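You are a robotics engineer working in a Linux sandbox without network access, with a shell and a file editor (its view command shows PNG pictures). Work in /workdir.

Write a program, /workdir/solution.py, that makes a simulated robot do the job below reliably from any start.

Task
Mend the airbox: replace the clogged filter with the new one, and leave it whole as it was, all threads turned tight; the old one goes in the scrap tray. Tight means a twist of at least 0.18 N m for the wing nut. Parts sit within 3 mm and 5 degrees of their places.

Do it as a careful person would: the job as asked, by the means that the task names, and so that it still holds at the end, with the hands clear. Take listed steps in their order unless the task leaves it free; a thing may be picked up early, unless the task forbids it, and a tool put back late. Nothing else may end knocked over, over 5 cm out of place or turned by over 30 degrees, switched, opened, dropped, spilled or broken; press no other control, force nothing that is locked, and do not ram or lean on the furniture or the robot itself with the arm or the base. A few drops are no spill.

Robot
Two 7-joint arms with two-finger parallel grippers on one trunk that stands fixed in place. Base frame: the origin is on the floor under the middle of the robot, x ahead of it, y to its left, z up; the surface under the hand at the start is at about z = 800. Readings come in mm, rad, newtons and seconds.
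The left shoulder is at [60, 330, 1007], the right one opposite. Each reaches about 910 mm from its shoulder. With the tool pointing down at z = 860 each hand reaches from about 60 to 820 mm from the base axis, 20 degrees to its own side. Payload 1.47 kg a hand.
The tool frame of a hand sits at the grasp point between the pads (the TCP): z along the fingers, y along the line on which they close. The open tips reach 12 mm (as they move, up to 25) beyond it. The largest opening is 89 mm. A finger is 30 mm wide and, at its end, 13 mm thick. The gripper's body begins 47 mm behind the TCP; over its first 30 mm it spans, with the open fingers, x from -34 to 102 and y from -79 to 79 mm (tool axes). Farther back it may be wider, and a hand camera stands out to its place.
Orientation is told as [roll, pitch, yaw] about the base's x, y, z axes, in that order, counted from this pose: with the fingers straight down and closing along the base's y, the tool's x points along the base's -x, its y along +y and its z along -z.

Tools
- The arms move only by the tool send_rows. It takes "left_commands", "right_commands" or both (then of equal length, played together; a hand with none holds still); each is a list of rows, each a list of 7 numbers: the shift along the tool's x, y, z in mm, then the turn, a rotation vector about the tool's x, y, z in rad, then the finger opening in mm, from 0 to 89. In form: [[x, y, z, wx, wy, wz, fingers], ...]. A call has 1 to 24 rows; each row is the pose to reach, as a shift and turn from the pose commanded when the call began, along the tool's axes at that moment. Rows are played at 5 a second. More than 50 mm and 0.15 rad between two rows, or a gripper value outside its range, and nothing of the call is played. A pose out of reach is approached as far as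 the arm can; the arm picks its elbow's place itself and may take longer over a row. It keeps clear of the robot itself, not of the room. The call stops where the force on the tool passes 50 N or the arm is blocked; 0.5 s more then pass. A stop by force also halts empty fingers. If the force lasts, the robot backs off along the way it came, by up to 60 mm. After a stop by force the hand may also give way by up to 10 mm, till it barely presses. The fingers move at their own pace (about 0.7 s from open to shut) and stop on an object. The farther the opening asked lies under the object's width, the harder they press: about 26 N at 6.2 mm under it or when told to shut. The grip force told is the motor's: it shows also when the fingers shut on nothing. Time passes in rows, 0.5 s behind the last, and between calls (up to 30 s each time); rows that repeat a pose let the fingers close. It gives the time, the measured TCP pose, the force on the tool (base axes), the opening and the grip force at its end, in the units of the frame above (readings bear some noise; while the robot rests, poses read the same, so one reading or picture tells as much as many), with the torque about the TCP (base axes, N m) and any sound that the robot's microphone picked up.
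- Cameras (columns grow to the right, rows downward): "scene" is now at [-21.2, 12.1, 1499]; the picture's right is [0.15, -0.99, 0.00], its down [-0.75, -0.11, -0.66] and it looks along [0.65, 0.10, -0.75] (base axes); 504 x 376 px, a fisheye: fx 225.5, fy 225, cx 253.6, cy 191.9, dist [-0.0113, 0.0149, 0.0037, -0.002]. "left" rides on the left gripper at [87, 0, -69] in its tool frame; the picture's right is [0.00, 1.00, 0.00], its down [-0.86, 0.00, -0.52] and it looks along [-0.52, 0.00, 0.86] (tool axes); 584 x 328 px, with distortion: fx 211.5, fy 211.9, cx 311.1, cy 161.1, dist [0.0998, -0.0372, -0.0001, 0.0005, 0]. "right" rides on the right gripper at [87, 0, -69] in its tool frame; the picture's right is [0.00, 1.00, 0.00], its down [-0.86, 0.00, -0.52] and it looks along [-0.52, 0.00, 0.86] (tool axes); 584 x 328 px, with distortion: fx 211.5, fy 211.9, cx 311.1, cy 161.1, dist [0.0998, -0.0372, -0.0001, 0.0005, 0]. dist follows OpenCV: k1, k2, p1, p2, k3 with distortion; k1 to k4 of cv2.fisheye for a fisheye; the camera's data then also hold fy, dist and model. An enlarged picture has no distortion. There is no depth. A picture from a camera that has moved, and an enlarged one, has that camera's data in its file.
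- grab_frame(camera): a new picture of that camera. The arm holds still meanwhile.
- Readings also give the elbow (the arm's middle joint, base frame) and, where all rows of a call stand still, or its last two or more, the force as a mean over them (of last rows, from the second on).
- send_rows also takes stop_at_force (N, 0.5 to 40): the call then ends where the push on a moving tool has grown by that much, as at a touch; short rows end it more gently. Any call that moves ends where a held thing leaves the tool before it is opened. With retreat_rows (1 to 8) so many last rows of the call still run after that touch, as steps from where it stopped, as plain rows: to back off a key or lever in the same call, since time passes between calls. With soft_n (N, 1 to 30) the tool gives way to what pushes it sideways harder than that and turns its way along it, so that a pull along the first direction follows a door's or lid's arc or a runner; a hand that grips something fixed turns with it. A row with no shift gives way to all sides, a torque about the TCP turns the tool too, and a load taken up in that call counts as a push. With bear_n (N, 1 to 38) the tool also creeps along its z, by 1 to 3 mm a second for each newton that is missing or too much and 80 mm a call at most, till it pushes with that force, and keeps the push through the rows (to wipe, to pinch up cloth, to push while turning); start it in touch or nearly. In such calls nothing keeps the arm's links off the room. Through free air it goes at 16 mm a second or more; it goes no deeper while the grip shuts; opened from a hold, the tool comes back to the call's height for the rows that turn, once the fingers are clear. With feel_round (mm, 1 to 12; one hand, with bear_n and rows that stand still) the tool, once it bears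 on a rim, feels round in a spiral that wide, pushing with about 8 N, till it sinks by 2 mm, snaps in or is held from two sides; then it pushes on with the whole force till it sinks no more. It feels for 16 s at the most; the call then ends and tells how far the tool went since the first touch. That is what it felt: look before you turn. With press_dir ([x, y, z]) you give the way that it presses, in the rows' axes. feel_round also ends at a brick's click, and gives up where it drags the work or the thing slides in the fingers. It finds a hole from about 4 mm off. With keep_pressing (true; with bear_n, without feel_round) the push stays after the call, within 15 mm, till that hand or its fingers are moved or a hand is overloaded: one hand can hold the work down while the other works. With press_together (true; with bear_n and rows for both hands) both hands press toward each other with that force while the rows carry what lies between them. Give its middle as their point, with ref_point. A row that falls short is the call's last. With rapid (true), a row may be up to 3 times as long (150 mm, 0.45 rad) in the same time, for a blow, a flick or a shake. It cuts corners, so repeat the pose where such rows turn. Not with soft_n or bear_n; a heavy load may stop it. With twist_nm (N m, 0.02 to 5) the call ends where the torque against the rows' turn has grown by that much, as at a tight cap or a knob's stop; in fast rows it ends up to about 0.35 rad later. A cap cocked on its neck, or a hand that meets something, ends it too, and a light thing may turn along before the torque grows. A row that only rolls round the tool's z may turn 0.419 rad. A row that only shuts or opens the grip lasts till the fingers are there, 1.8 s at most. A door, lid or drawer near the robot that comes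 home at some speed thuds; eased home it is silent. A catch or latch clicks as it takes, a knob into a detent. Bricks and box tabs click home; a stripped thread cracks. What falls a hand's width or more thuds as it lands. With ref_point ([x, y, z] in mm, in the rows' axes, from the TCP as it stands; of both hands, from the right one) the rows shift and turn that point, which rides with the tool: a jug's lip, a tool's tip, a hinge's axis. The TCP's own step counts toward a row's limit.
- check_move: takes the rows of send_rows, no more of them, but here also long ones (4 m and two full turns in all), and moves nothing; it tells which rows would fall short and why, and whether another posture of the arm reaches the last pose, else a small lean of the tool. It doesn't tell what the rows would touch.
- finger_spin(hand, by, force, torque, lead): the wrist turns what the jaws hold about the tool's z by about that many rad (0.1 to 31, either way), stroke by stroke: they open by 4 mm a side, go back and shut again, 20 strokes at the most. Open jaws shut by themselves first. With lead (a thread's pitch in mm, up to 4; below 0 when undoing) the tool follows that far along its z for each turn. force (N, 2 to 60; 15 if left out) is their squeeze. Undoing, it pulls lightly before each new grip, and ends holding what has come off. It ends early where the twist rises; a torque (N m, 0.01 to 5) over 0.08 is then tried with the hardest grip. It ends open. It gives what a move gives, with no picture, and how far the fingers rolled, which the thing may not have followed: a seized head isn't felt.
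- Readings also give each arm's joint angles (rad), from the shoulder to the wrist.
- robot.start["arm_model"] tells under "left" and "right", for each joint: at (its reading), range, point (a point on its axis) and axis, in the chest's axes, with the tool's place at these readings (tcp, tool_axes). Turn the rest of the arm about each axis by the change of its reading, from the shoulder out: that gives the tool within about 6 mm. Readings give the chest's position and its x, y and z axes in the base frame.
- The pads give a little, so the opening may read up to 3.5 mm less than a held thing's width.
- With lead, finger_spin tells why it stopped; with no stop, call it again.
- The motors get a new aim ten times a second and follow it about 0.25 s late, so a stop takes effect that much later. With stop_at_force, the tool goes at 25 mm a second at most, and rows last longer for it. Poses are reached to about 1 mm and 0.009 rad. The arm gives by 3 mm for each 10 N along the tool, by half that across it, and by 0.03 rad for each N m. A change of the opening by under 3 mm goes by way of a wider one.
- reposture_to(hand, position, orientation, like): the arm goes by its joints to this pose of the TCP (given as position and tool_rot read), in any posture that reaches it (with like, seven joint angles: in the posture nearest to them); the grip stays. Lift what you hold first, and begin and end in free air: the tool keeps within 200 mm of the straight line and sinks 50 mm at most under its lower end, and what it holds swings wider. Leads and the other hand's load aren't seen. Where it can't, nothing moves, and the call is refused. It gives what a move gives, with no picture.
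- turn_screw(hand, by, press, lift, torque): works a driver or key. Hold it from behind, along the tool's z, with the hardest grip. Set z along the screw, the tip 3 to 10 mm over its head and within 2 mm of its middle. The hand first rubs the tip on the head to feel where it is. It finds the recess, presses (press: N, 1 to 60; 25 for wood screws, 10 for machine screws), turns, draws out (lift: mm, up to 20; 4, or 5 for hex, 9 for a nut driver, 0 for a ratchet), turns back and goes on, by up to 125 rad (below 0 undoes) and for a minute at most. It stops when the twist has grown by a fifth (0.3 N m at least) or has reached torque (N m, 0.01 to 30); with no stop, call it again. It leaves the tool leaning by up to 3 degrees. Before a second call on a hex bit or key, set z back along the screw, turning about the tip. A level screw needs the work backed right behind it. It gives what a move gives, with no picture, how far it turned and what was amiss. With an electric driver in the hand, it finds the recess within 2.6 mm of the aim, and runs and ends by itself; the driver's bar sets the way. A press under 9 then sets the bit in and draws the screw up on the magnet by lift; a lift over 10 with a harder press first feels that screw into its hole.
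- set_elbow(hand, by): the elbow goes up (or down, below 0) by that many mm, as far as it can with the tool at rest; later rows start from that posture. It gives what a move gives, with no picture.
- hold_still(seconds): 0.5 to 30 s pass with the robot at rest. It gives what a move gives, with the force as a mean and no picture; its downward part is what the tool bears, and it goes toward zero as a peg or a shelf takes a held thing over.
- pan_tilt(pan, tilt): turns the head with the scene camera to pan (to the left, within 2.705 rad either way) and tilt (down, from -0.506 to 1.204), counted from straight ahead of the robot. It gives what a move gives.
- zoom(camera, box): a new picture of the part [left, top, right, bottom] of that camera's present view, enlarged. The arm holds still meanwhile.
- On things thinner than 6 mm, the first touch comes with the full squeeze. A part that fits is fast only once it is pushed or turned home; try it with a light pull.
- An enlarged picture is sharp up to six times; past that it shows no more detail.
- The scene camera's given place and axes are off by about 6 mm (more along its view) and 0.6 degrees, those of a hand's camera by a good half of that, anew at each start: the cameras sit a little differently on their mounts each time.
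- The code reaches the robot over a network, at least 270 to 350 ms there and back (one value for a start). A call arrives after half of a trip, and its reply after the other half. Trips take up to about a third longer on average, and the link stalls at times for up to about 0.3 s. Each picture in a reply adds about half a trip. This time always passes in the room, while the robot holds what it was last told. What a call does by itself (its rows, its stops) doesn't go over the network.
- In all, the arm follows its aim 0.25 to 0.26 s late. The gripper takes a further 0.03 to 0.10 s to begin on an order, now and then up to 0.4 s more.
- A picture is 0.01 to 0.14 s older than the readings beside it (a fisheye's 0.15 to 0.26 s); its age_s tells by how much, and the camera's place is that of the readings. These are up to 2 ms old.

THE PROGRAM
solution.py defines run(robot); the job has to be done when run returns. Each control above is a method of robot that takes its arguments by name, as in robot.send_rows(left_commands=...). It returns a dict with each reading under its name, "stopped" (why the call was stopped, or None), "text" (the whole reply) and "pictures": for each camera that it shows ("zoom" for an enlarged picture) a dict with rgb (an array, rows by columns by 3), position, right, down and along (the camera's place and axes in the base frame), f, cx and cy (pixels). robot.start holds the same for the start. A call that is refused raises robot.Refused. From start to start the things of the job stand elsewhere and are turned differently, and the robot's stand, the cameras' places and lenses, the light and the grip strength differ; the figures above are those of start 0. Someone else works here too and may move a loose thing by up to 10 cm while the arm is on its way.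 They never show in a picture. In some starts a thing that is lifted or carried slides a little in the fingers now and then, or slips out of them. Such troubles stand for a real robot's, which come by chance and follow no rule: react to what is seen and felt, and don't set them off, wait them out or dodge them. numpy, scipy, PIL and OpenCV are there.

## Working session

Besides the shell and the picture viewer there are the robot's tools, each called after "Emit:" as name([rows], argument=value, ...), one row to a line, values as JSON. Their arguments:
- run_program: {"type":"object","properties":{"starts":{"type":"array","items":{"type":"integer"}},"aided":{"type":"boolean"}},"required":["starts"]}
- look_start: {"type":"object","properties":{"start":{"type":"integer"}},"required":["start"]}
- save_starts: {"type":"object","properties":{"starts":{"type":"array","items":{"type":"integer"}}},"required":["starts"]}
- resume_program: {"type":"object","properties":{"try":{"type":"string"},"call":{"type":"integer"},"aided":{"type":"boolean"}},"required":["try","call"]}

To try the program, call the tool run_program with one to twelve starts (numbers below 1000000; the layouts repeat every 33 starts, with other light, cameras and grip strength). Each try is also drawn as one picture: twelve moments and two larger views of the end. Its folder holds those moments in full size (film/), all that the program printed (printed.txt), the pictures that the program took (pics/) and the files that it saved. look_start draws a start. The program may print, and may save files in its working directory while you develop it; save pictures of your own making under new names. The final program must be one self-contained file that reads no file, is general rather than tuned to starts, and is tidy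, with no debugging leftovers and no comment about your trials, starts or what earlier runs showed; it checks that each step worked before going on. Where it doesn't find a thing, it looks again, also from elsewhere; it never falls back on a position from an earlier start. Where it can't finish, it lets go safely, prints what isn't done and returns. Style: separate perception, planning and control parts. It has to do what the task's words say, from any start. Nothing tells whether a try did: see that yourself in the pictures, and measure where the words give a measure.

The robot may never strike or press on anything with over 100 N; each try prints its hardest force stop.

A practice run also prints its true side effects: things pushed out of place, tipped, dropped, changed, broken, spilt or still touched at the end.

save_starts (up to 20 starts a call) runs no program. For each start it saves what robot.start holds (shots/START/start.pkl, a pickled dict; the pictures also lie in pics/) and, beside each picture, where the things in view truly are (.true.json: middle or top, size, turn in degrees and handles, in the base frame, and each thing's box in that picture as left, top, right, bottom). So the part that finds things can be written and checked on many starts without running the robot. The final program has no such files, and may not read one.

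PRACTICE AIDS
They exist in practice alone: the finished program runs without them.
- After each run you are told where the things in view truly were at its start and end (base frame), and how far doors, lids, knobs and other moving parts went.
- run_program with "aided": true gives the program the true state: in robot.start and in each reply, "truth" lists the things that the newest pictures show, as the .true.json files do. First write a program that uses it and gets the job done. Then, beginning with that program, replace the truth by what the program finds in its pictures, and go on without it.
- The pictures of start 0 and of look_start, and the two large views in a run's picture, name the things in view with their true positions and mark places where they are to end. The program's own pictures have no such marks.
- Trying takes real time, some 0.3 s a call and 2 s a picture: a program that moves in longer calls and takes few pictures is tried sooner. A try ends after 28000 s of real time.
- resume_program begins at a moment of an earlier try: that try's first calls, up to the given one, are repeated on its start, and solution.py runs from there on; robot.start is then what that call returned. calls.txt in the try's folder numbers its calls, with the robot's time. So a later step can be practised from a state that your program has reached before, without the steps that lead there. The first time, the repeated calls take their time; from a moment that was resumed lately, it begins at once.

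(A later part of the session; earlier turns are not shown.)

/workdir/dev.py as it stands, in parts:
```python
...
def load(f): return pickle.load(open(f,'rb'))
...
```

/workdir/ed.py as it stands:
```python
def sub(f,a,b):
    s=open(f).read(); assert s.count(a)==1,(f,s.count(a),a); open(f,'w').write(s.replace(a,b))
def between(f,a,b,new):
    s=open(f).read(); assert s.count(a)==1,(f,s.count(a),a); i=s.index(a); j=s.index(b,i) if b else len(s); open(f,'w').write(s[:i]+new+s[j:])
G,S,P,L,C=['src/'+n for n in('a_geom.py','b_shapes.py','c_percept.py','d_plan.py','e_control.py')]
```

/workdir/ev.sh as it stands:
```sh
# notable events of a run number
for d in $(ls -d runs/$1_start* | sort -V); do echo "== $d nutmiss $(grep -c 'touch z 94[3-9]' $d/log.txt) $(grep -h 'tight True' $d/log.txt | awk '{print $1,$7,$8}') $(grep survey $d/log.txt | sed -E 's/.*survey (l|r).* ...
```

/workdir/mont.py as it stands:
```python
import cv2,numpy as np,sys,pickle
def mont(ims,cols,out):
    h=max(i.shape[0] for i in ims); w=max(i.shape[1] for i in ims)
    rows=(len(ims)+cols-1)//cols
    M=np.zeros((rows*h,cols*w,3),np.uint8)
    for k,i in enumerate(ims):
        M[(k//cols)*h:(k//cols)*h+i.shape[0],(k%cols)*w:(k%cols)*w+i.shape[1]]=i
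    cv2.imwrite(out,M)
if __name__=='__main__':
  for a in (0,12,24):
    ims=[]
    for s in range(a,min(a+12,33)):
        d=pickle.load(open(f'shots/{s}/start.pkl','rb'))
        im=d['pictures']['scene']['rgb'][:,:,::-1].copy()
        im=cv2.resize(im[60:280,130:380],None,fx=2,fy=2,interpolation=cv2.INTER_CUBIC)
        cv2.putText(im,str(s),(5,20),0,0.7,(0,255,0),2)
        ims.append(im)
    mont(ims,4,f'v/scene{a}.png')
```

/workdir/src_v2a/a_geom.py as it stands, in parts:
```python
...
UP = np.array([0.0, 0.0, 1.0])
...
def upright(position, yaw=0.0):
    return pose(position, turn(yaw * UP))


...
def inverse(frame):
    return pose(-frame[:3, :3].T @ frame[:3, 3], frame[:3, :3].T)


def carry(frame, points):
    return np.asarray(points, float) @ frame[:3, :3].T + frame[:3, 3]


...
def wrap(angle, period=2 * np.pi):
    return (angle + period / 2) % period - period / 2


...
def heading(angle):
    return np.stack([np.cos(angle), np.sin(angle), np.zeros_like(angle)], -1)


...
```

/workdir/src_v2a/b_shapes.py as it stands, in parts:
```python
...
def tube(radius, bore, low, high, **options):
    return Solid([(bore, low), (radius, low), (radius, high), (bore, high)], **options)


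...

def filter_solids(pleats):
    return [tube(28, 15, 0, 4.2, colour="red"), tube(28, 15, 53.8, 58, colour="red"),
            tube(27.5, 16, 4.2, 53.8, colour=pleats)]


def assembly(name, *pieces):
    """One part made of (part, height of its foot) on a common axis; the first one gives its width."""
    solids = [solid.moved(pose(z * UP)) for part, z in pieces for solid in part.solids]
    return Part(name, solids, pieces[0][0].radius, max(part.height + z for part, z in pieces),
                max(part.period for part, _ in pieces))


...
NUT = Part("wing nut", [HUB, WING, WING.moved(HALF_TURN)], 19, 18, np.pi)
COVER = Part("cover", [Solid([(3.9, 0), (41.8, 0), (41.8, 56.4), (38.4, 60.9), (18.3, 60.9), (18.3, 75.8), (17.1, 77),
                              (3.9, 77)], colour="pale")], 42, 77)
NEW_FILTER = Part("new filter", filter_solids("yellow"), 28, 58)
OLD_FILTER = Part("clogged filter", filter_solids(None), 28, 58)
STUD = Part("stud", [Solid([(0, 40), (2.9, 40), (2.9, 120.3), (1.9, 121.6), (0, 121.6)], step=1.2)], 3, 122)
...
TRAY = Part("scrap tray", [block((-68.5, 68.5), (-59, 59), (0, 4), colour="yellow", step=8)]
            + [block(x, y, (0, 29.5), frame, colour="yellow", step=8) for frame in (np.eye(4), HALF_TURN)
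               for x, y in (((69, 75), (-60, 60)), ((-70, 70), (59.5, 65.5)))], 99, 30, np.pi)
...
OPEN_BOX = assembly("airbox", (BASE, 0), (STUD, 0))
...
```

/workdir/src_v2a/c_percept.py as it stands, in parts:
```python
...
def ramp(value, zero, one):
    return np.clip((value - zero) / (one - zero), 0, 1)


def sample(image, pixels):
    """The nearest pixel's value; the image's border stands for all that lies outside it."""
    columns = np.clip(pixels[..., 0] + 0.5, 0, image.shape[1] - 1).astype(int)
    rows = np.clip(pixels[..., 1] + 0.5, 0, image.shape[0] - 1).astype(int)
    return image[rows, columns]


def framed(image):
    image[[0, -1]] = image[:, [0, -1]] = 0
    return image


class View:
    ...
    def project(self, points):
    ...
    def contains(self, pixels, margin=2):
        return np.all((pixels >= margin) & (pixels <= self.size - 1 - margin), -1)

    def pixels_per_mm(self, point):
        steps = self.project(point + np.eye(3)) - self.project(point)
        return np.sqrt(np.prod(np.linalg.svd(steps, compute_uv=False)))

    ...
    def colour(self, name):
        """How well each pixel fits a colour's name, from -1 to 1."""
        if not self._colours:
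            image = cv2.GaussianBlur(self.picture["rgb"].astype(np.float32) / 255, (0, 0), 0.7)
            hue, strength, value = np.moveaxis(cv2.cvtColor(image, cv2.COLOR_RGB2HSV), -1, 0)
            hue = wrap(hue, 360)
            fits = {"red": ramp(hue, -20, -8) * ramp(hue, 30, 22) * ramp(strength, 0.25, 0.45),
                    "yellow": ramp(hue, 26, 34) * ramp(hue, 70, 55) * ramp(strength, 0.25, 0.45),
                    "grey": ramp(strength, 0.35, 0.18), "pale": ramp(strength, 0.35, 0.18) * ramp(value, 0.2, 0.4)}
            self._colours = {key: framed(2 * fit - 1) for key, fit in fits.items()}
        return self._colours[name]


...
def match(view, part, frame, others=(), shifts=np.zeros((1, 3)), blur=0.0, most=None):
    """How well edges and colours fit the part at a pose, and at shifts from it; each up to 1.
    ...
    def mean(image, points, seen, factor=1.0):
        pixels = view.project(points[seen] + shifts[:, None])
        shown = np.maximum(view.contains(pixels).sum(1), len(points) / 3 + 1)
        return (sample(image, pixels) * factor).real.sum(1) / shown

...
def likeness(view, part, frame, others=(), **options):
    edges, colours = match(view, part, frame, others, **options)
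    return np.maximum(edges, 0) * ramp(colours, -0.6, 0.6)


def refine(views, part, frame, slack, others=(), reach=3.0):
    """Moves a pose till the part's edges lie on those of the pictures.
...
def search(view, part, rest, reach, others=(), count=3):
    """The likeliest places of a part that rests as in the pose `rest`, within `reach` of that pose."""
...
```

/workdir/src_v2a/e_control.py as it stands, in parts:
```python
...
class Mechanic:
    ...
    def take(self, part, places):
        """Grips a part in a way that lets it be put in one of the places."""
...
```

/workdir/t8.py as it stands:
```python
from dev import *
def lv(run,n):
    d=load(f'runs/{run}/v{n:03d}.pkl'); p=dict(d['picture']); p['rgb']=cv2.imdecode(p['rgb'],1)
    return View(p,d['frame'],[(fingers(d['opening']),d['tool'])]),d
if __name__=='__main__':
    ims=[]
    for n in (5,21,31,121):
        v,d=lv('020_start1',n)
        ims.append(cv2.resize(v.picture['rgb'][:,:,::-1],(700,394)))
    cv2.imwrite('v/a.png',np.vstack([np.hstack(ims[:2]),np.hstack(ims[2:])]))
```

View /workdir/runs/024_start4/film.png

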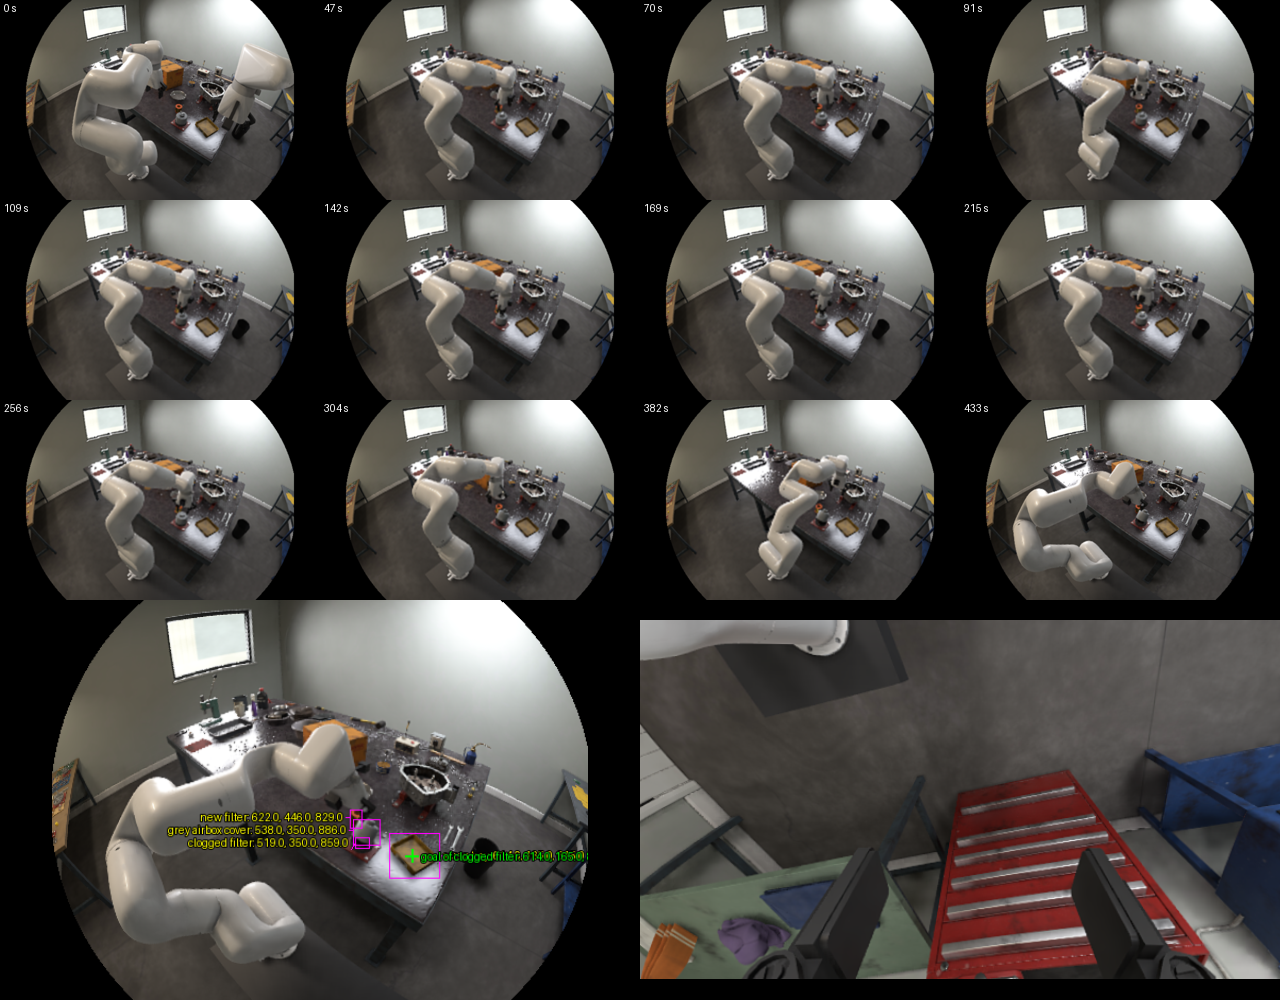

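```bash
cd /workdir; cat dev.py; cat > mv.py <<'E'
import sys
from t8 import *
ims=[]
for a in sys.argv[1:]:
    r,n=a.split(':'); r=r.replace('_','_start') if 'start' not in r else r
    v,d=lv(r,int(n)); im=np.ascontiguousarray(v.picture['rgb'][:,:,::-1]); im=cv2.resize(im,(584,328))
    cv2.putText(im,a,(4,14),0,0.5,(0,255,0),1); ims.append(im)
while len(ims)%3: ims.append(ims[0]*0)
cv2.imwrite('v/a.png',np.vstack([np.hstack(ims[i:i+3]) for i in range(0,len(ims),3)]))
E
export OMP_NUM_THREADS=1 OPENBLAS_NUM_THREADS=1; python3 mv.py 024_4:135 024_4:143 024_4:149 024_28:147 024_28:150 024_28:155 024_7:282 024_7:290 024_5:121
```

```text
import pickle,glob,sys,time,os
src=''.join(open(f).read() for f in sorted(glob.glob('/workdir/src/[a-z]_*.py')))
exec(compile(src,'src','exec'))
from mont import mont
np.set_printoptions(precision=3,suppress=True,linewidth=200)
def load(f): return pickle.load(open(f,'rb'))
def draw(view,things,scale=1,text='',cols=((0,255,0),(255,255,0),(255,0,255),(0,255,255))):
    im=cv2.resize(view.picture['rgb'][:,:,::-1].copy(),None,fx=scale,fy=scale,interpolation=cv2.INTER_CUBIC)
    for i,(p,f) in enumerate(things):
        pts,_,seen=visible_edges(view,p,f,things[:i]+things[i+1:])
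        for u in (view.project(pts[seen])+0.5)*scale-0.5:
            if abs(u).max()<1e4: cv2.circle(im,(int(round(u[0]*8)),int(round(u[1]*8))),5,cols[i%len(cols)],-1,cv2.LINE_AA,3)
    cv2.putText(im,text,(5,18),0,0.55,(0,255,0),1)
    return im
def ps(T): return np.r_[T[:3,3].round(2),np.degrees(yaw_of(T)).round(1),np.degrees(tilt_of(T)).round(1)]

import json
def rpy(r): return Rotation.from_euler('xyz',r).as_matrix()@FINGERS_DOWN
def shot(s):
    d=load(f'/workdir/shots/{s}/start.pkl'); th={}
    for c in ['scene','left','right']:
        for t in json.load(open(f'/workdir/shots/{s}/pics/000_{c}.true.json'))['things']:
            if 'centre' in t: th.setdefault(t['name'],t)
    V=[View(d['pictures']['scene'])]+[View(d['pictures'][h],hiding=[(fingers(89),pose(d[h+'_position'],rpy(d[h+'_tool_rot'])))]) for h in('left','right')]
    return d,V,th
```

View /workdir/v/a.png

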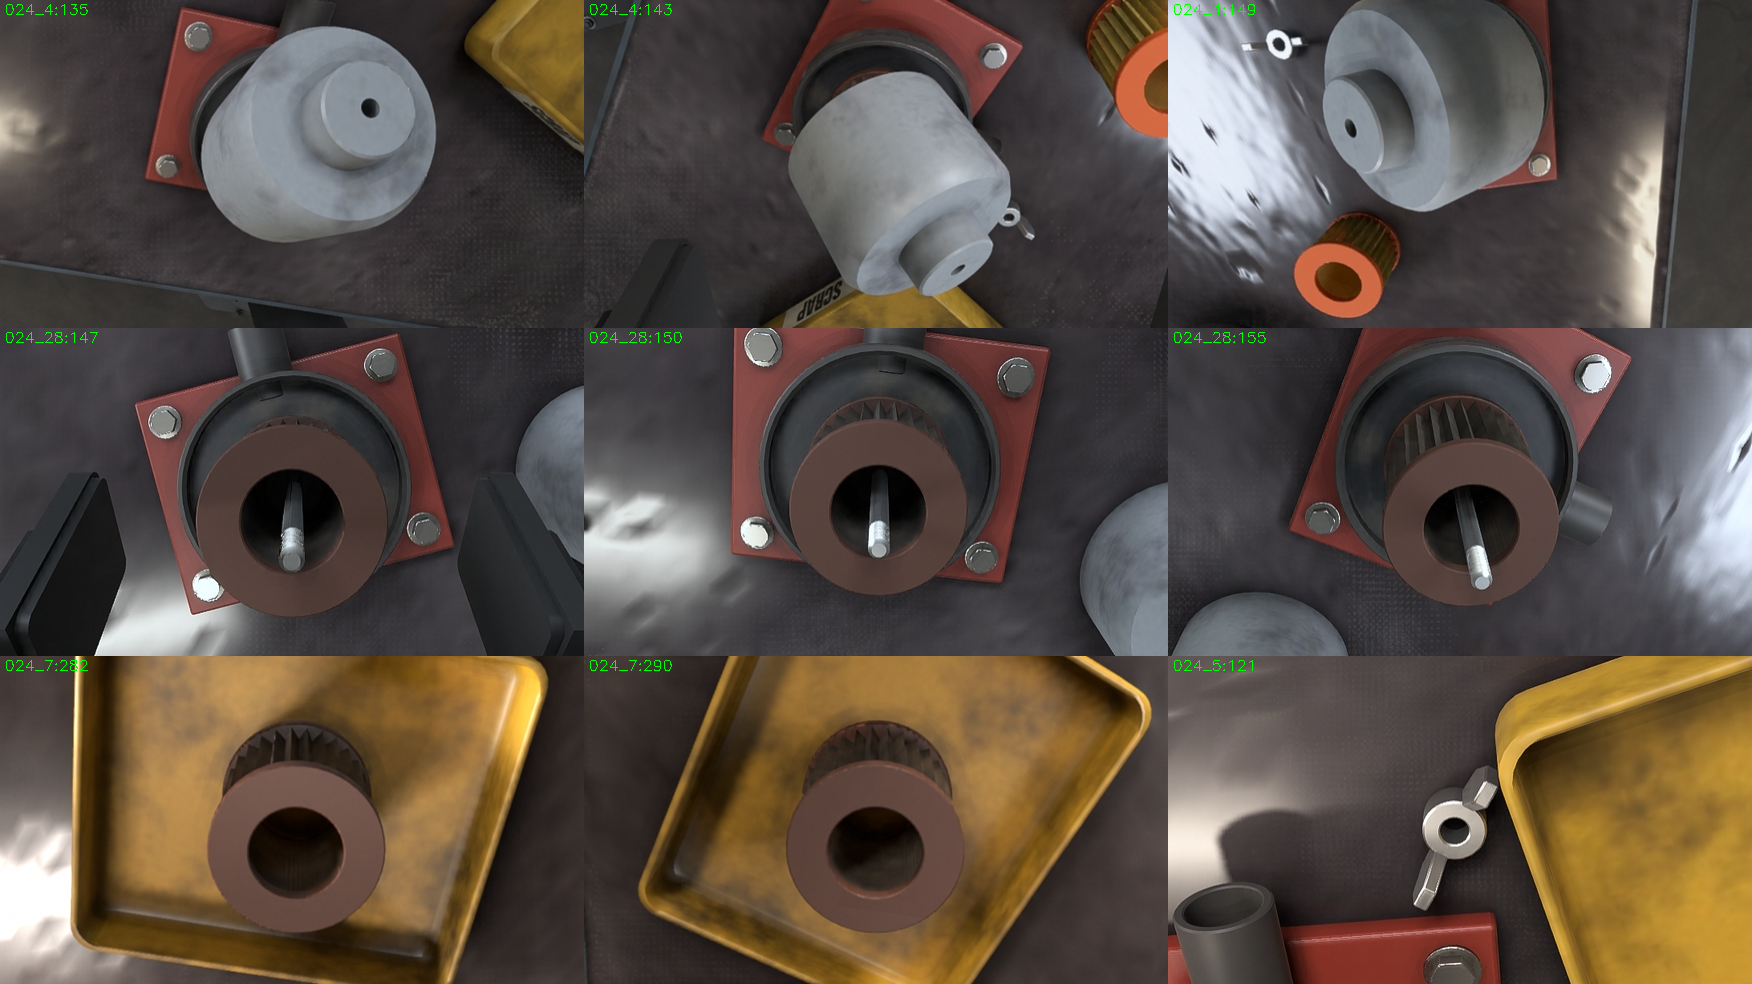

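```bash
cd /workdir; cat > t13.py <<'E'
from t8 import *
import re
for r in sorted(glob.glob('runs/02[14]_start*')):
    run=r.split('/')[1]
    if not os.path.exists(r+'/log.txt'):
        f=r+'/printed.txt'
    else: f=r+'/log.txt'
    out={}
    for l in open(f):
        m=re.match(r'\s*(\d+) .*measure (clogged filter|new filter|cover|wing nut) .*TRUE\[(\S+) (\S+) (\S+) y\S+ t0\]',l)
        if m and len(out.get(m[2],[]))<2 and os.path.exists(r+'/v%03d.pkl'%int(m[1])):
            try: v,d=lv(run,int(m[1]))
            except Exception as e: continue
            c=np.array([float(m[i]) for i in(3,4,5)])
            rad,h={'clogged filter':(22,58),'new filter':(22,58),'cover':(11,77),'wing nut':(5.5,9)}[m[2]]
            px=v.project(c+h*UP+rad*heading(np.arange(0,6.2,.1)))
            if not v.contains(px).all(): continue
            hsv=cv2.cvtColor(v.picture['rgb'].astype(np.float32)/255,cv2.COLOR_RGB2HSV); s=sample(hsv,px); s[:,0]=wrap(s[:,0],360)
            out.setdefault(m[2],[]).append('%3d/%.2f/%.2f'%tuple(np.median(s,0)))
    print(run.ljust(12),*[k[:3]+' '+' '.join(out.get(k,[])) for k in('clogged filter','new filter','cover')])
E
export OMP_NUM_THREADS=1 OPENBLAS_NUM_THREADS=1; python3 t13.py; du -sh runs; df -h . | tail -1
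```

```text
021_start1   clo  14/0.42/0.29  15/0.42/0.29 new  18/0.78/0.86  18/0.79/0.79 cov -149/0.05/0.59 -149/0.05/0.56
021_start14  clo  18/0.47/0.39  19/0.48/0.35 new  19/0.62/1.00  20/0.66/1.00 cov  42/0.09/0.65  43/0.09/0.56
021_start2   clo  17/0.47/0.35  17/0.47/0.32 new  18/0.65/1.00  18/0.76/1.00 cov  41/0.07/0.58  39/0.07/0.47
021_start20  clo  15/0.43/0.28  15/0.43/0.28 new  16/0.70/0.96  17/0.73/0.82 cov  35/0.01/0.45  59/0.01/0.42
021_start3   clo  16/0.48/0.27  16/0.47/0.27 new  15/0.66/0.80  16/0.75/0.74 cov  29/0.04/0.36  39/0.05/0.32
021_start4   clo  new  15/0.66/0.82  17/0.76/0.83 cov 
021_start5   clo  new  17/0.69/0.93  18/0.78/0.96 cov 
021_start6   clo  14/0.46/0.32  14/0.47/0.26 new  18/0.67/1.00  16/0.76/0.89 cov   0/0.02/0.62   0/0.02/0.59
024_start0   clo  17/0.53/0.38  17/0.54/0.35 new  18/0.70/0.99  18/0.73/1.00 cov  35/0.09/0.65  36/0.10/0.48
024_start12  clo  17/0.49/0.36  17/0.50/0.30 new  20/0.73/1.00  22/0.72/1.00 cov  39/0.07/0.71  41/0.08/0.56
024_start17  clo  17/0.48/0.27  17/0.49/0.30 new  18/0.77/0.88  18/0.79/0.93 cov  59/0.04/0.55  59/0.05/0.53
024_start22  clo  12/0.44/0.33  13/0.44/0.28 new  15/0.75/0.86  15/0.75/0.92 cov -75/0.02/0.50 -80/0.03/0.54
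024_start25  clo  18/0.41/0.36  18/0.42/0.35 new  18/0.76/0.90  18/0.77/0.94 cov  90/0.04/0.54  90/0.04/0.54
024_start27  clo  16/0.44/0.36  15/0.45/0.34 new  17/0.74/0.96  17/0.76/0.96 cov  19/0.02/0.72  19/0.02/0.59
024_start28  clo  13/0.30/0.30  12/0.31/0.34 new  16/0.66/0.78  17/0.69/0.83 cov -152/0.13/0.57 -151/0.14/0.50
024_start30  clo  14/0.42/0.32  15/0.45/0.26 new  18/0.75/0.72  18/0.76/0.82 cov -144/0.02/0.45 -139/0.02/0.50
024_start4   clo  new  17/0.74/0.82  17/0.75/0.80 cov -151/0.07/0.51 -153/0.07/0.49
024_start5   clo  16/0.45/0.37  15/0.45/0.30 new  18/0.75/1.00  18/0.77/0.91 cov  35/0.02/0.69  29/0.01/0.66
024_start7   clo  15/0.42/0.33  15/0.41/0.35 new  17/0.68/1.00  16/0.72/0.93 cov  29/0.06/0.53  29/0.06/0.48
024_start9   clo  17/0.49/0.49  17/0.50/0.48 new  23/0.46/0.91  23/0.47/0.93 cov  84/0.02/0.86  80/0.02/0.81
950M	runs
/dev/vda        252G  2.4G   79G   3% /
```

```bash
cd /workdir; sh() { sed -E 's/ q \[.*//; s/ +/ /g; s/; the commanded pose is now the measured one//' | cut -c1-200; }; grep -B8 -A1 "free True" runs/024_start0/log.txt | sh | head -12; sed -n '111,116p' runs/024_start0/calls.txt | cut -c1-250; for s in 12 17 9; do grep -B2 -A8 "slipped" runs/024_start$s/log.txt | grep -E "TOOK|find|slipped" | sh; done; grep -h "TOOK" runs/024_start*/log.txt | sh | awk '{print $4,$5,$6,$7}' | sort | uniq -c | sort -rn | head -20
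```

```text
 80 170.8 stroke 3.14 z 938.6 True open 14.9 F [-1.6 -2.6 0.5] T -0.01 TRUE[651 127 911 y68 t0]@80
 82 173.4 free False
 84 179.8 stroke 3.14 z 939.1 True open 14.8 F [-1.6 -2.2 3.4] T -0.03 TRUE[651 127 912 y-112 t0]@84
 86 185.9 stroke 3.14 z 939.6 True open 14.8 F [-3.5 -1.1 0.2] T -0.01 TRUE[651 127 912 y67 t0]@86
 88 192.0 stroke 3.14 z 940.1 True open 14.8 F [ 3.9 -1.3 0.1] T -0.02 TRUE[651 127 913 y-114 t0]@88
 90 198.0 stroke 3.14 z 940.6 True open 15.1 F [ 2.4 0.7 -0.4] T 0.04 TRUE[651 127 913 y64 t0]@90
 92 200.6 free False
 94 207.2 stroke 3.14 z 941.1 True open 14.5 F [2.1 0.3 0.6] T 0.0 TRUE[650 127 914 y-118 t0]@94
 96 209.7 free True
101 216.8 measure wing nut [651.6 126.6 913.7 y62 t0.0] 0.56 guess [650.5 127.5 914.0 y0 t0.0] TRUE[651 127 914 y-118 t0]@101
--
111 232.1 TOOK wing nut tilt 0 wind 1.4 stretch 0.89 open 14.9 F [-1.8 1. -0.1]
111 232.1 s send_rows
112 233.6 s send_rows
113 235.0 s send_rows
114 236.2 s send_rows
115 237.2 s send_rows
116 240.4 s send_rows
211 404.2 TOOK wing nut tilt 0 wind 0.0 stretch 0.52 open 14.8 F [0.3 0.2 0.1]
212 406.6 EXC put Astray the wing nut slipped out of the fingers
220 421.6 find wing nut [439.5 449.5 800.0 y-5 t0.0] TRUE[440 452 800 y-5 t0]@220
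229 437.3 TOOK wing nut tilt 0 wind 1.2 stretch 0.51 open 36.8 F [0.3 0.6 0.3]
112 234.4 EXC put Astray the wing nut slipped out of the fingers
119 249.7 find wing nut [472.2 67.8 800.0 y145 t0.0] TRUE[473 66 800 y145 t0]@119
128 262.8 TOOK cover tilt 10 wind -0.1 stretch 0.78 open 36.9 F [0.2 0.2 0.2]
126 262.1 TOOK cover tilt 10 wind -0.2 stretch 0.81 open 36.7 F [0.3 0.5 0.8]
128 266.1 EXC put Astray the cover slipped out of the fingers
134 272.3 find cover [650.6 127.7 836.3 y0 t0.0] TRUE[650 128 834 y-124 t3]@134
144 286.2 TOOK cover tilt 10 wind -0.2 stretch 0.82 open 36.8 F [ 0.2 -0.3 -0.3]
     21 wing nut tilt 0
     13 cover tilt 0 wind
      9 clogged filter tilt 0
      6 new filter tilt 0
      6 cover tilt 10 wind
      4 cover tilt 20 wind
      2 new filter tilt 20
      2 clogged filter tilt 20
      1 wing nut tilt 20
      1 new filter tilt 50
      1 new filter tilt 10
```

```bash
cd /workdir; cat t12.py; for p in "wing nut" cover "new filter" "clogged filter" "scrap tray"; do echo "$p: $(cat runs/024_start*/log.txt | grep "measure $p \[" | sed -E 's/.*\] ([0-9.]+) guess.*/\1/' | sort -n | awk '{a[NR]=$1} END{print NR, a[1],a[2],a[3],a[4],a[5],a[6],a[int(NR*.1)],a[int(NR*.5)],a[NR]}')"; done; python3 - <<'E'
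import pickle,json,glob
for s in range(33):
    th={}
    for f in glob.glob(f'/workdir/shots/{s}/pics/*.true.json'):
        for t in json.load(open(f))['things']:
            if 'centre' in t: th.setdefault(t['name'],t)
    import numpy as np
    if 'grey airbox cover' not in th: print(s,'-'); continue
    c=np.array(th['grey airbox cover']['centre'][:2]); y=np.radians(th['grey airbox cover']['yaw']+90)
    R=np.array([[np.cos(y),np.sin(y)],[-np.sin(y),np.cos(y)]])
    print(s,c,int(np.degrees(y)),*[(n[:3],(R@(np.array(th[n]['centre'][:2])-c)).round().astype(int).tolist()) for n in('new filter','scrap tray') if n in th],end=' | ' if s%2==0 else '\n')
E
```

```text
from dev import *
AM=load('arm_model.pkl')
from multiprocessing import Pool
def setup(s):
    d,V,th=shot(s); b=Bench(); c=th['grey airbox cover']
    b.box=upright((*c['centre'][:2],800),np.radians(c['yaw']))
    tr=th.get('scrap tray') or {4:dict(centre=[614,165],yaw=-111),22:dict(centre=[541,-280],yaw=-100),28:dict(centre=[522,-300],yaw=-100),30:dict(centre=[574,-160],yaw=-120)}[s]
    b.places={NEW_FILTER:upright((*th['new filter']['centre'][:2],800)),TRAY:upright((*tr['centre'][:2],800),np.radians(tr['yaw'])),COVER:b.seat(31),OLD_FILTER:b.seat(30),NUT:b.seat(114,1.0)}
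    b.edges=[(heading(np.radians(c['yaw']-90)),136.)]; b.views=V[1:]
    return b
R={h:Reach(AM[h],np.array([0,0,1007.])) for h in('left','right')}
def f(s):
    rng=np.random.default_rng(s); b=setup(s); base=dict(b.places)
    h=min(R,key=lambda h:max(np.array([np.linalg.norm((x[:3,3]-R[h].shoulder)[:2]) for x in(b.box,b.places[NEW_FILTER],b.places[TRAY])])/(660,830,790)))
    P=Planner(R[h],b); P2=Planner(R['left' if h=='right' else 'right'],b)
    o=f'{s:2d} {h[0]} d %d %d '%tuple(np.linalg.norm((b.box[:3,3]-p.reach.shoulder)[:2]) for p in(P,P2))
    park=lambda p:(lambda fr:P.free_spots(p,yaw_of(fr)))
    seat=lambda p,z:(lambda fr:[Place(b.seat(z,0 if p is COVER else yaw_of(fr)))])
    tray=lambda fr:[Place(upright(carry(b.places[TRAY],(x,y,4)),yaw_of(fr))) for x,y in((0,0),(20,0),(-20,0))]
    for k,(p,pl) in enumerate(((NUT,park(NUT)),(COVER,park(COVER)),(OLD_FILTER,tray),(NEW_FILTER,seat(NEW_FILTER,30)),(COVER,seat(COVER,31)),(NUT,seat(NUT,114)))):
        if k>=2:
            m=TRAY if k==2 else p; keep=b.places[m]; sky=P.skyline(without=m); res=''
            while len(res)<6:
                fr=shifted(keep,rng.uniform(60,100)*heading(rng.uniform(0,7)))
                pts=carry(fr,m.cloud*(1,1,0))+UP
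                if sky.headroom(pts,6)<0 or ((pts-b.box[:3,3])@b.edges[0][0]).max()>130: continue
                b.places[m]=fr
                res+='.' if P.choose_grasp(p,b.places[p],pl(b.places[p])) is not None else 'o' if P2.choose_grasp(p,b.places[p],pl(b.places[p])) is not None else 'X'
            b.places[m]=keep; o+=res+' '
        fr=b.places[p]; hold=P.choose_grasp(p,fr,pl(fr))
        if hold is None: o+='| NO '+p.name; break
        goal,route=P.choose_place(hold.tool_at(fr),hold,pl(fr)); b.places[p]=goal
    return o
if __name__=='__main__':
    print(vars(R['left']))
    for o in Pool(2).imap(f,range(33)): print(o,flush=True)
wing nut: 112 0.47 0.47 0.48 0.50 0.51 0.51 0.53 0.61 0.80
cover: 76 0.37 0.38 0.38 0.40 0.40 0.42 0.49 0.66 0.75
new filter: 58 0.37 0.47 0.67 0.69 0.74 0.75 0.74 0.82 0.94
clogged filter: 54 0.39 0.41 0.41 0.42 0.42 0.45 0.42 0.67 0.80
scrap tray: 50 0.57 0.57 0.57 0.58 0.58 0.59 0.58 0.64 0.77
0 [651. 127.] -45 ('new', [115, 78]) ('scr', [10, -184]) | 1 [544.  21.] -45 ('new', [-66, 143]) ('scr', [32, -226])
2 [544.  21.] -45 ('new', [57, 171]) ('scr', [15, -210]) | 3 [615.  92.] -45 ('new', [2, 179]) ('scr', [68, -206])
4 [520. 350.] 0 ('new', [102, 96]) | 5 [370. 350.] 0 ('new', [16, 126]) ('scr', [61, -152])
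6 [651. 127.] -45 ('new', [108, 216]) ('scr', [-1, -218]) | 7 [470. 450.] 0 ('new', [113, 57]) ('scr', [-19, -193])
8 [580.  57.] -45 ('new', [24, 163]) ('scr', [47, -202]) | 9 [651. 127.] -45 ('new', [-22, 139]) ('scr', [52, -187])
10 [580.  57.] -45 ('new', [-40, 114]) ('scr', [85, -160]) | 11 [615.  92.] -45 ('new', [-40, 137]) ('scr', [52, -176])
12 [370. 350.] 0 ('new', [202, 83]) ('scr', [18, -194]) | 13 [615.  92.] -45 ('new', [91, 177]) ('scr', [103, -206])
14 [580. -14.] -45 ('new', [-6, 159]) ('scr', [-13, -162]) | 15 [580. -14.] -45 ('new', [86, 116]) ('scr', [53, -151])
16 [544. -49.] -45 ('new', [16, 120]) ('scr', [58, -161]) | 17 [615.  92.] -45 ('new', [-21, 185]) ('scr', [61, -185])
18 [615.  92.] -45 ('new', [14, 154]) ('scr', [11, -226]) | 19 [544.  92.] -45 ('new', [116, 30]) ('scr', [74, -199])
20 [544. -49.] -45 ('new', [-45, 223]) ('scr', [98, -205]) | 21 [544.  21.] -45 ('new', [40, 139]) ('scr', [88, -206])
22 [651. -85.] -45 ('new', [-63, 141]) | 23 [580. -14.] -45 ('new', [117, 75]) ('scr', [86, -192])
24 [615.  92.] -45 ('new', [107, 8]) ('scr', [60, -199]) | 25 [615.  21.] -45 ('new', [36, 128]) ('scr', [110, -168])
26 [615.  92.] -45 ('new', [99, 140]) ('scr', [34, -206]) | 27 [370. 350.] 0 ('new', [-2, 169]) ('scr', [11, -225])
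28 [580. -85.] -45 ('new', [61, 264]) | 29 [580. -14.] -45 ('new', [-30, 226]) ('scr', [71, -169])
30 [615.  21.] -45 ('new', [49, 120]) | 31 [615.  21.] -45 ('new', [97, 114]) ('scr', [-49, -220])
32 [370. 350.] 0 ('new', [82, 203]) ('scr', [70, -177]) | 
```

```bash
cd /workdir; python3 - <<'E'
from ed import *
between(P,'            fits = {"red"','            self._colours = {key','''            fits = {"red": ramp(hue, -20, -8) * ramp(hue, 32, 24) * ramp(strength, 0.2, 0.36),
                    "brown": ramp(hue, -20, -8) * ramp(hue, 34, 26) * ramp(strength, 0.12, 0.25) * ramp(value, 0.8, 0.6),
                    "yellow": ramp(hue, 26, 34) * ramp(hue, 70, 55) * ramp(strength, 0.22, 0.4),
                    "grey": ramp(strength, 0.35, 0.18), "pale": ramp(strength, 0.35, 0.18) * ramp(value, 0.15, 0.3)}
''')
between(S,'def filter_solids','def assembly','''def filter_solids(ends, pleats):
    return [tube(28, 15, 0, 4.2, colour=ends), tube(28, 15, 53.8, 58, colour=ends),
            tube(27.5, 16, 4.2, 53.8, colour=pleats)]


''')
sub(S,'filter_solids("yellow")','filter_solids("red", "yellow")')
sub(S,'filter_solids(None)','filter_solids("brown", None)')
E
cat > t14.py <<'E'
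from t8 import *
import re
PARTS={p.name:p for p in(NUT,COVER,NEW_FILTER,OLD_FILTER,TRAY)}
def others(d,part): return [(OPEN_BOX,d['box'])]+[(PARTS[n],f) for n,f in d['things'] if n!=part.name]
if __name__=='__main__':
  res={}
  for r in sorted(glob.glob('runs/024_start*')):
    run=r.split('/')[1]
    for l in open(r+'/log.txt'):
        m=re.match(r'\s*(\d+) .*measure (clogged filter|new filter|cover|wing nut) .*TRUE\[(\S+) (\S+) (\S+) y(\S+) t0\]@(\d+)',l)
        if not m or m[2]=='wing nut': continue
        v,d=lv(run,int(m[1])); p=PARTS[m[2]]; f=upright([float(m[i]) for i in(3,4,5)])
        if not v.contains(v.project(f[:3,3]+30*UP),60): continue
        o=others(d,p); f=refine([v],p,f,(2,2,1,0,0,0),o,reach=2)
        e,c=match(v,p,f,o); res.setdefault(m[2],[]).append((round(float(likeness(v,p,f,o)[0]),2),round(float(e[0]),2),round(float(c[0]),2),run[9:],m[1]))
  for k,x in res.items(): x.sort(); print(k,len(x),x[:9],x[len(x)//2])
E
export OMP_NUM_THREADS=1 OPENBLAS_NUM_THREADS=1; python3 t14.py
```

```text
new filter 59 [(0.53, 0.82, 0.18, '9', '42'), (0.61, 0.77, 0.35, '9', '45'), (0.72, 0.81, 0.46, '17', '42'), (0.74, 0.83, 0.47, '0', '48'), (0.75, 0.75, 0.65, '9', '195'), (0.75, 0.75, 0.74, '0', '217'), (0.75, 0.75, 0.84, '17', '179'), (0.75, 0.79, 0.53, '7', '45'), (0.75, 0.81, 0.51, '0', '200')] (0.82, 0.82, 0.67, '17', '163')
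cover 65 [(0.55, 0.55, 0.99, '9', '125'), (0.58, 0.58, 0.98, '5', '129'), (0.58, 0.58, 1.0, '28', '132'), (0.58, 0.58, 1.0, '9', '203'), (0.59, 0.59, 1.0, '12', '189'), (0.59, 0.59, 1.0, '27', '129'), (0.6, 0.6, 0.99, '17', '127'), (0.6, 0.6, 1.0, '12', '129'), (0.6, 0.6, 1.0, '25', '125')] (0.67, 0.67, 0.84, '22', '196')
clogged filter 58 [(0.52, 0.52, 1.0, '30', '144'), (0.56, 0.56, 1.0, '30', '148'), (0.57, 0.57, 0.95, '25', '144'), (0.57, 0.57, 0.96, '25', '140'), (0.59, 0.59, 0.92, '28', '176'), (0.59, 0.59, 1.0, '17', '146'), (0.59, 0.59, 1.0, '28', '150'), (0.6, 0.6, 1.0, '28', '147'), (0.6, 0.6, 1.0, '28', '152')] (0.67, 0.67, 1.0, '30', '295')
```

```bash
cd /workdir; python3 - <<'E'
from ed import *
between(P,'    def project(self, points):','    def contains','''    def project(self, points):
        local = carry(inverse(self.frame), points)
        model, k = self.picture.get("model"), self.picture.get("dist")
        if model is None:
            return local[..., :2] / np.maximum(local[..., 2:], 1.0) * self.focal + self.centre
        off_axis = np.linalg.norm(local[..., :2], axis=-1, keepdims=True) + 1e-9
        angle = np.minimum(np.arctan2(off_axis, local[..., 2:]), 1.55)
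        if model == "fisheye":
            radius = angle * np.polyval([*k[::-1], 1], angle ** 2)
        else:
            radius = np.tan(angle) * np.polyval([k[4], k[1], k[0], 1], np.minimum(np.tan(angle), 1.6) ** 2)
        return local[..., :2] / off_axis * radius * self.focal + self.centre

''')
E
cat > t15.py <<'E'
from t14 import *
import cProfile,pstats
v,d=lv('024_start5',118); print(v.picture.get('model'),v.picture['f'],v.picture['cx'],v.picture['cy'],v.eye)
o=others(d,NUT)
pr=cProfile.Profile(); pr.enable()
r=search(v,NUT,upright((420,330,800)),125,o); pr.disable()
print([(ps(s.frame),round(s.score,2)) for s in r])
pstats.Stats(pr).sort_stats('tottime').print_stats(9)
E
ls runs/024_start5/v1[12]*; ls runs/024_start4/v1[3456]*|tr '\n' ' '; export OMP_NUM_THREADS=1 OPENBLAS_NUM_THREADS=1; python3 t15.py | cut -c1-150
```

```text
runs/024_start5/v110.pkl
runs/024_start5/v117.pkl
runs/024_start5/v118.pkl
runs/024_start5/v121.pkl
runs/024_start5/v125.pkl
runs/024_start5/v129.pkl
runs/024_start4/v135.pkl runs/024_start4/v136.pkl runs/024_start4/v137.pkl runs/024_start4/v140.pkl runs/024_start4/v143.pkl runs/024_start4/v144.pkl runs/024_start4/v145.pkl runs/024_start4/v149.pkl runs/024_start4/v150.pkl runs/024_start4/v151.pkl runs/024_start4/v152.pkl runs/024_start4/v155.pkl runs/024_start4/v159.pkl runs/024_start4/v162.pkl runs/024_start4/v163.pkl runs/024_start4/v164.pkl runs/024_start4/v165.pkl runs/024_start4/v166.pkl runs/024_start4/v169.pkl None 879.0 43.5 327.6 [ 540.933  392.048 1082.533]
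[(array([448.7 , 296.13, 799.53, 146.6 ,   0.  ]), np.float64(0.74)), (array([380.42, 315.42, 800.  ,  40.  ,   0.  ]), np.float64(0.0)), (array([378.
         257108 function calls (256925 primitive calls) in 5.665 seconds

   Ordered by: internal time
   List reduced from 209 to 9 due to restriction <9>

   ncalls  tottime  percall  cumtime  percall filename:lineno(function)
     7050    1.327    0.000    1.329    0.000 src:53(carry)
     1715    1.225    0.001    2.445    0.001 src:287(project)
     5119    0.766    0.000    0.766    0.000 {method 'reduce' of 'numpy.ufunc' objects}
      330    0.659    0.002    4.593    0.014 src:375(mean)
      339    0.332    0.001    0.510    0.002 src:255(sample)
      420    0.280    0.001    0.942    0.002 src:300(contains)
      816    0.137    0.000    0.448    0.001 src:182(holds)
     2796    0.105    0.000    0.293    0.000 src:110(holds)
```

```bash
cd /workdir; python3 - <<'E'
from ed import *
between(P,'    def project(self, points):','    def pixels_per_mm','''    def project(self, points, shifts=None):
        """The pixels of points; with shifts, a row of them for each shift."""
        local = np.moveaxis(carry(inverse(self.frame), points), -1, 0)
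        if shifts is not None:
            steps = (shifts @ self.frame[:3, :3]).T
            local = np.add(local[:, None], steps[..., None], dtype=np.float32, order="C")
        x, y, z = local
        model, k = self.picture.get("model"), self.picture.get("dist")
        if model is None:
            scale = 1 / np.maximum(z, 1.0)
        else:
            off_axis = np.hypot(x, y) + 1e-9
            angle = np.minimum(np.arctan2(off_axis, z), 1.55)
            if model == "fisheye":
                scale = angle * np.polyval([*k[::-1], 1], angle ** 2) / off_axis
            else:
                scale = np.tan(angle) * np.polyval([k[4], k[1], k[0], 1], np.minimum(np.tan(angle), 1.6) ** 2) / off_axis
        columns, rows = (scale * part * float(f) + float(c) for part, f, c in zip((x, y), self.focal, self.centre))
        return np.moveaxis(np.stack([columns, rows]), 0, -1)

    def contains(self, pixels, margin=2):
        width, height = map(float, self.size - 1 - margin)
        return (pixels.min(-1) >= margin) & (pixels[..., 0] <= width) & (pixels[..., 1] <= height)

''')
sub(P,'view.project(points[seen] + shifts[:, None])','view.project(points[seen], shifts)')
between(P,'    columns = np.clip(pixels[..., 0]','def framed','''    columns = np.clip(pixels[..., 0] + 0.5, 0, image.shape[1] - 1).astype(np.int32)
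    rows = np.clip(pixels[..., 1] + 0.5, 0, image.shape[0] - 1).astype(np.int32)
    return image.take(rows * image.shape[1] + columns)


''')
E
export OMP_NUM_THREADS=1 OPENBLAS_NUM_THREADS=1; python3 t15.py | cut -c1-150; grep -n "sample(" src/*.py | cut -c1-140
```

```text
None 879.0 43.5 327.6 [ 540.933  392.048 1082.533]
[(array([448.7 , 296.13, 799.53, 146.6 ,   0.  ]), np.float64(0.74)), (array([380.42, 315.42, 800.  ,  40.  ,   0.  ]), np.float64(0.0)), (array([378.
         356077 function calls (355894 primitive calls) in 1.947 seconds

   Ordered by: internal time
   List reduced from 210 to 9 due to restriction <9>

   ncalls  tottime  percall  cumtime  percall filename:lineno(function)
     1715    0.349    0.000    0.606    0.000 src:287(project)
     7050    0.148    0.000    0.151    0.000 src:53(carry)
      816    0.134    0.000    0.432    0.001 src:182(holds)
     5119    0.127    0.000    0.127    0.000 {method 'reduce' of 'numpy.ufunc' objects}
     5145    0.115    0.000    0.115    0.000 src:304(<genexpr>)
      340    0.101    0.000    0.101    0.000 {method 'take' of 'numpy.ndarray' objects}
     2796    0.099    0.000    0.282    0.000 src:110(holds)
      696    0.096    0.000    0.646    0.001 src:349(in_sight)
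      330    0.057    0.000    0.900    0.003 src:383(mean)


src/c_percept.py:7:def sample(image, pixels):
src/c_percept.py:138:        return (sample(image, pixels) * factor).real.sum(1) / shown
src/c_percept.py:206:    return all(np.sum(sample(view.colour(name), pixels) > 0) * 16 > 0.15 * part.radius ** 2 for name, _ in part.skins()
src/c_percept.py:277:        response = (sample(view.edge_field(1.0), pixels) * doubled(normals)).real.sum(-1)
src/c_percept.py:288:    levels = [abs(sample(view.edge_field(1.0), view.project(disc))).mean()
src/d_plan.py:147:        tops = self.bench + sample(self._grown[gap], (points[:, :2] - self.corner) / self.CELL)
```

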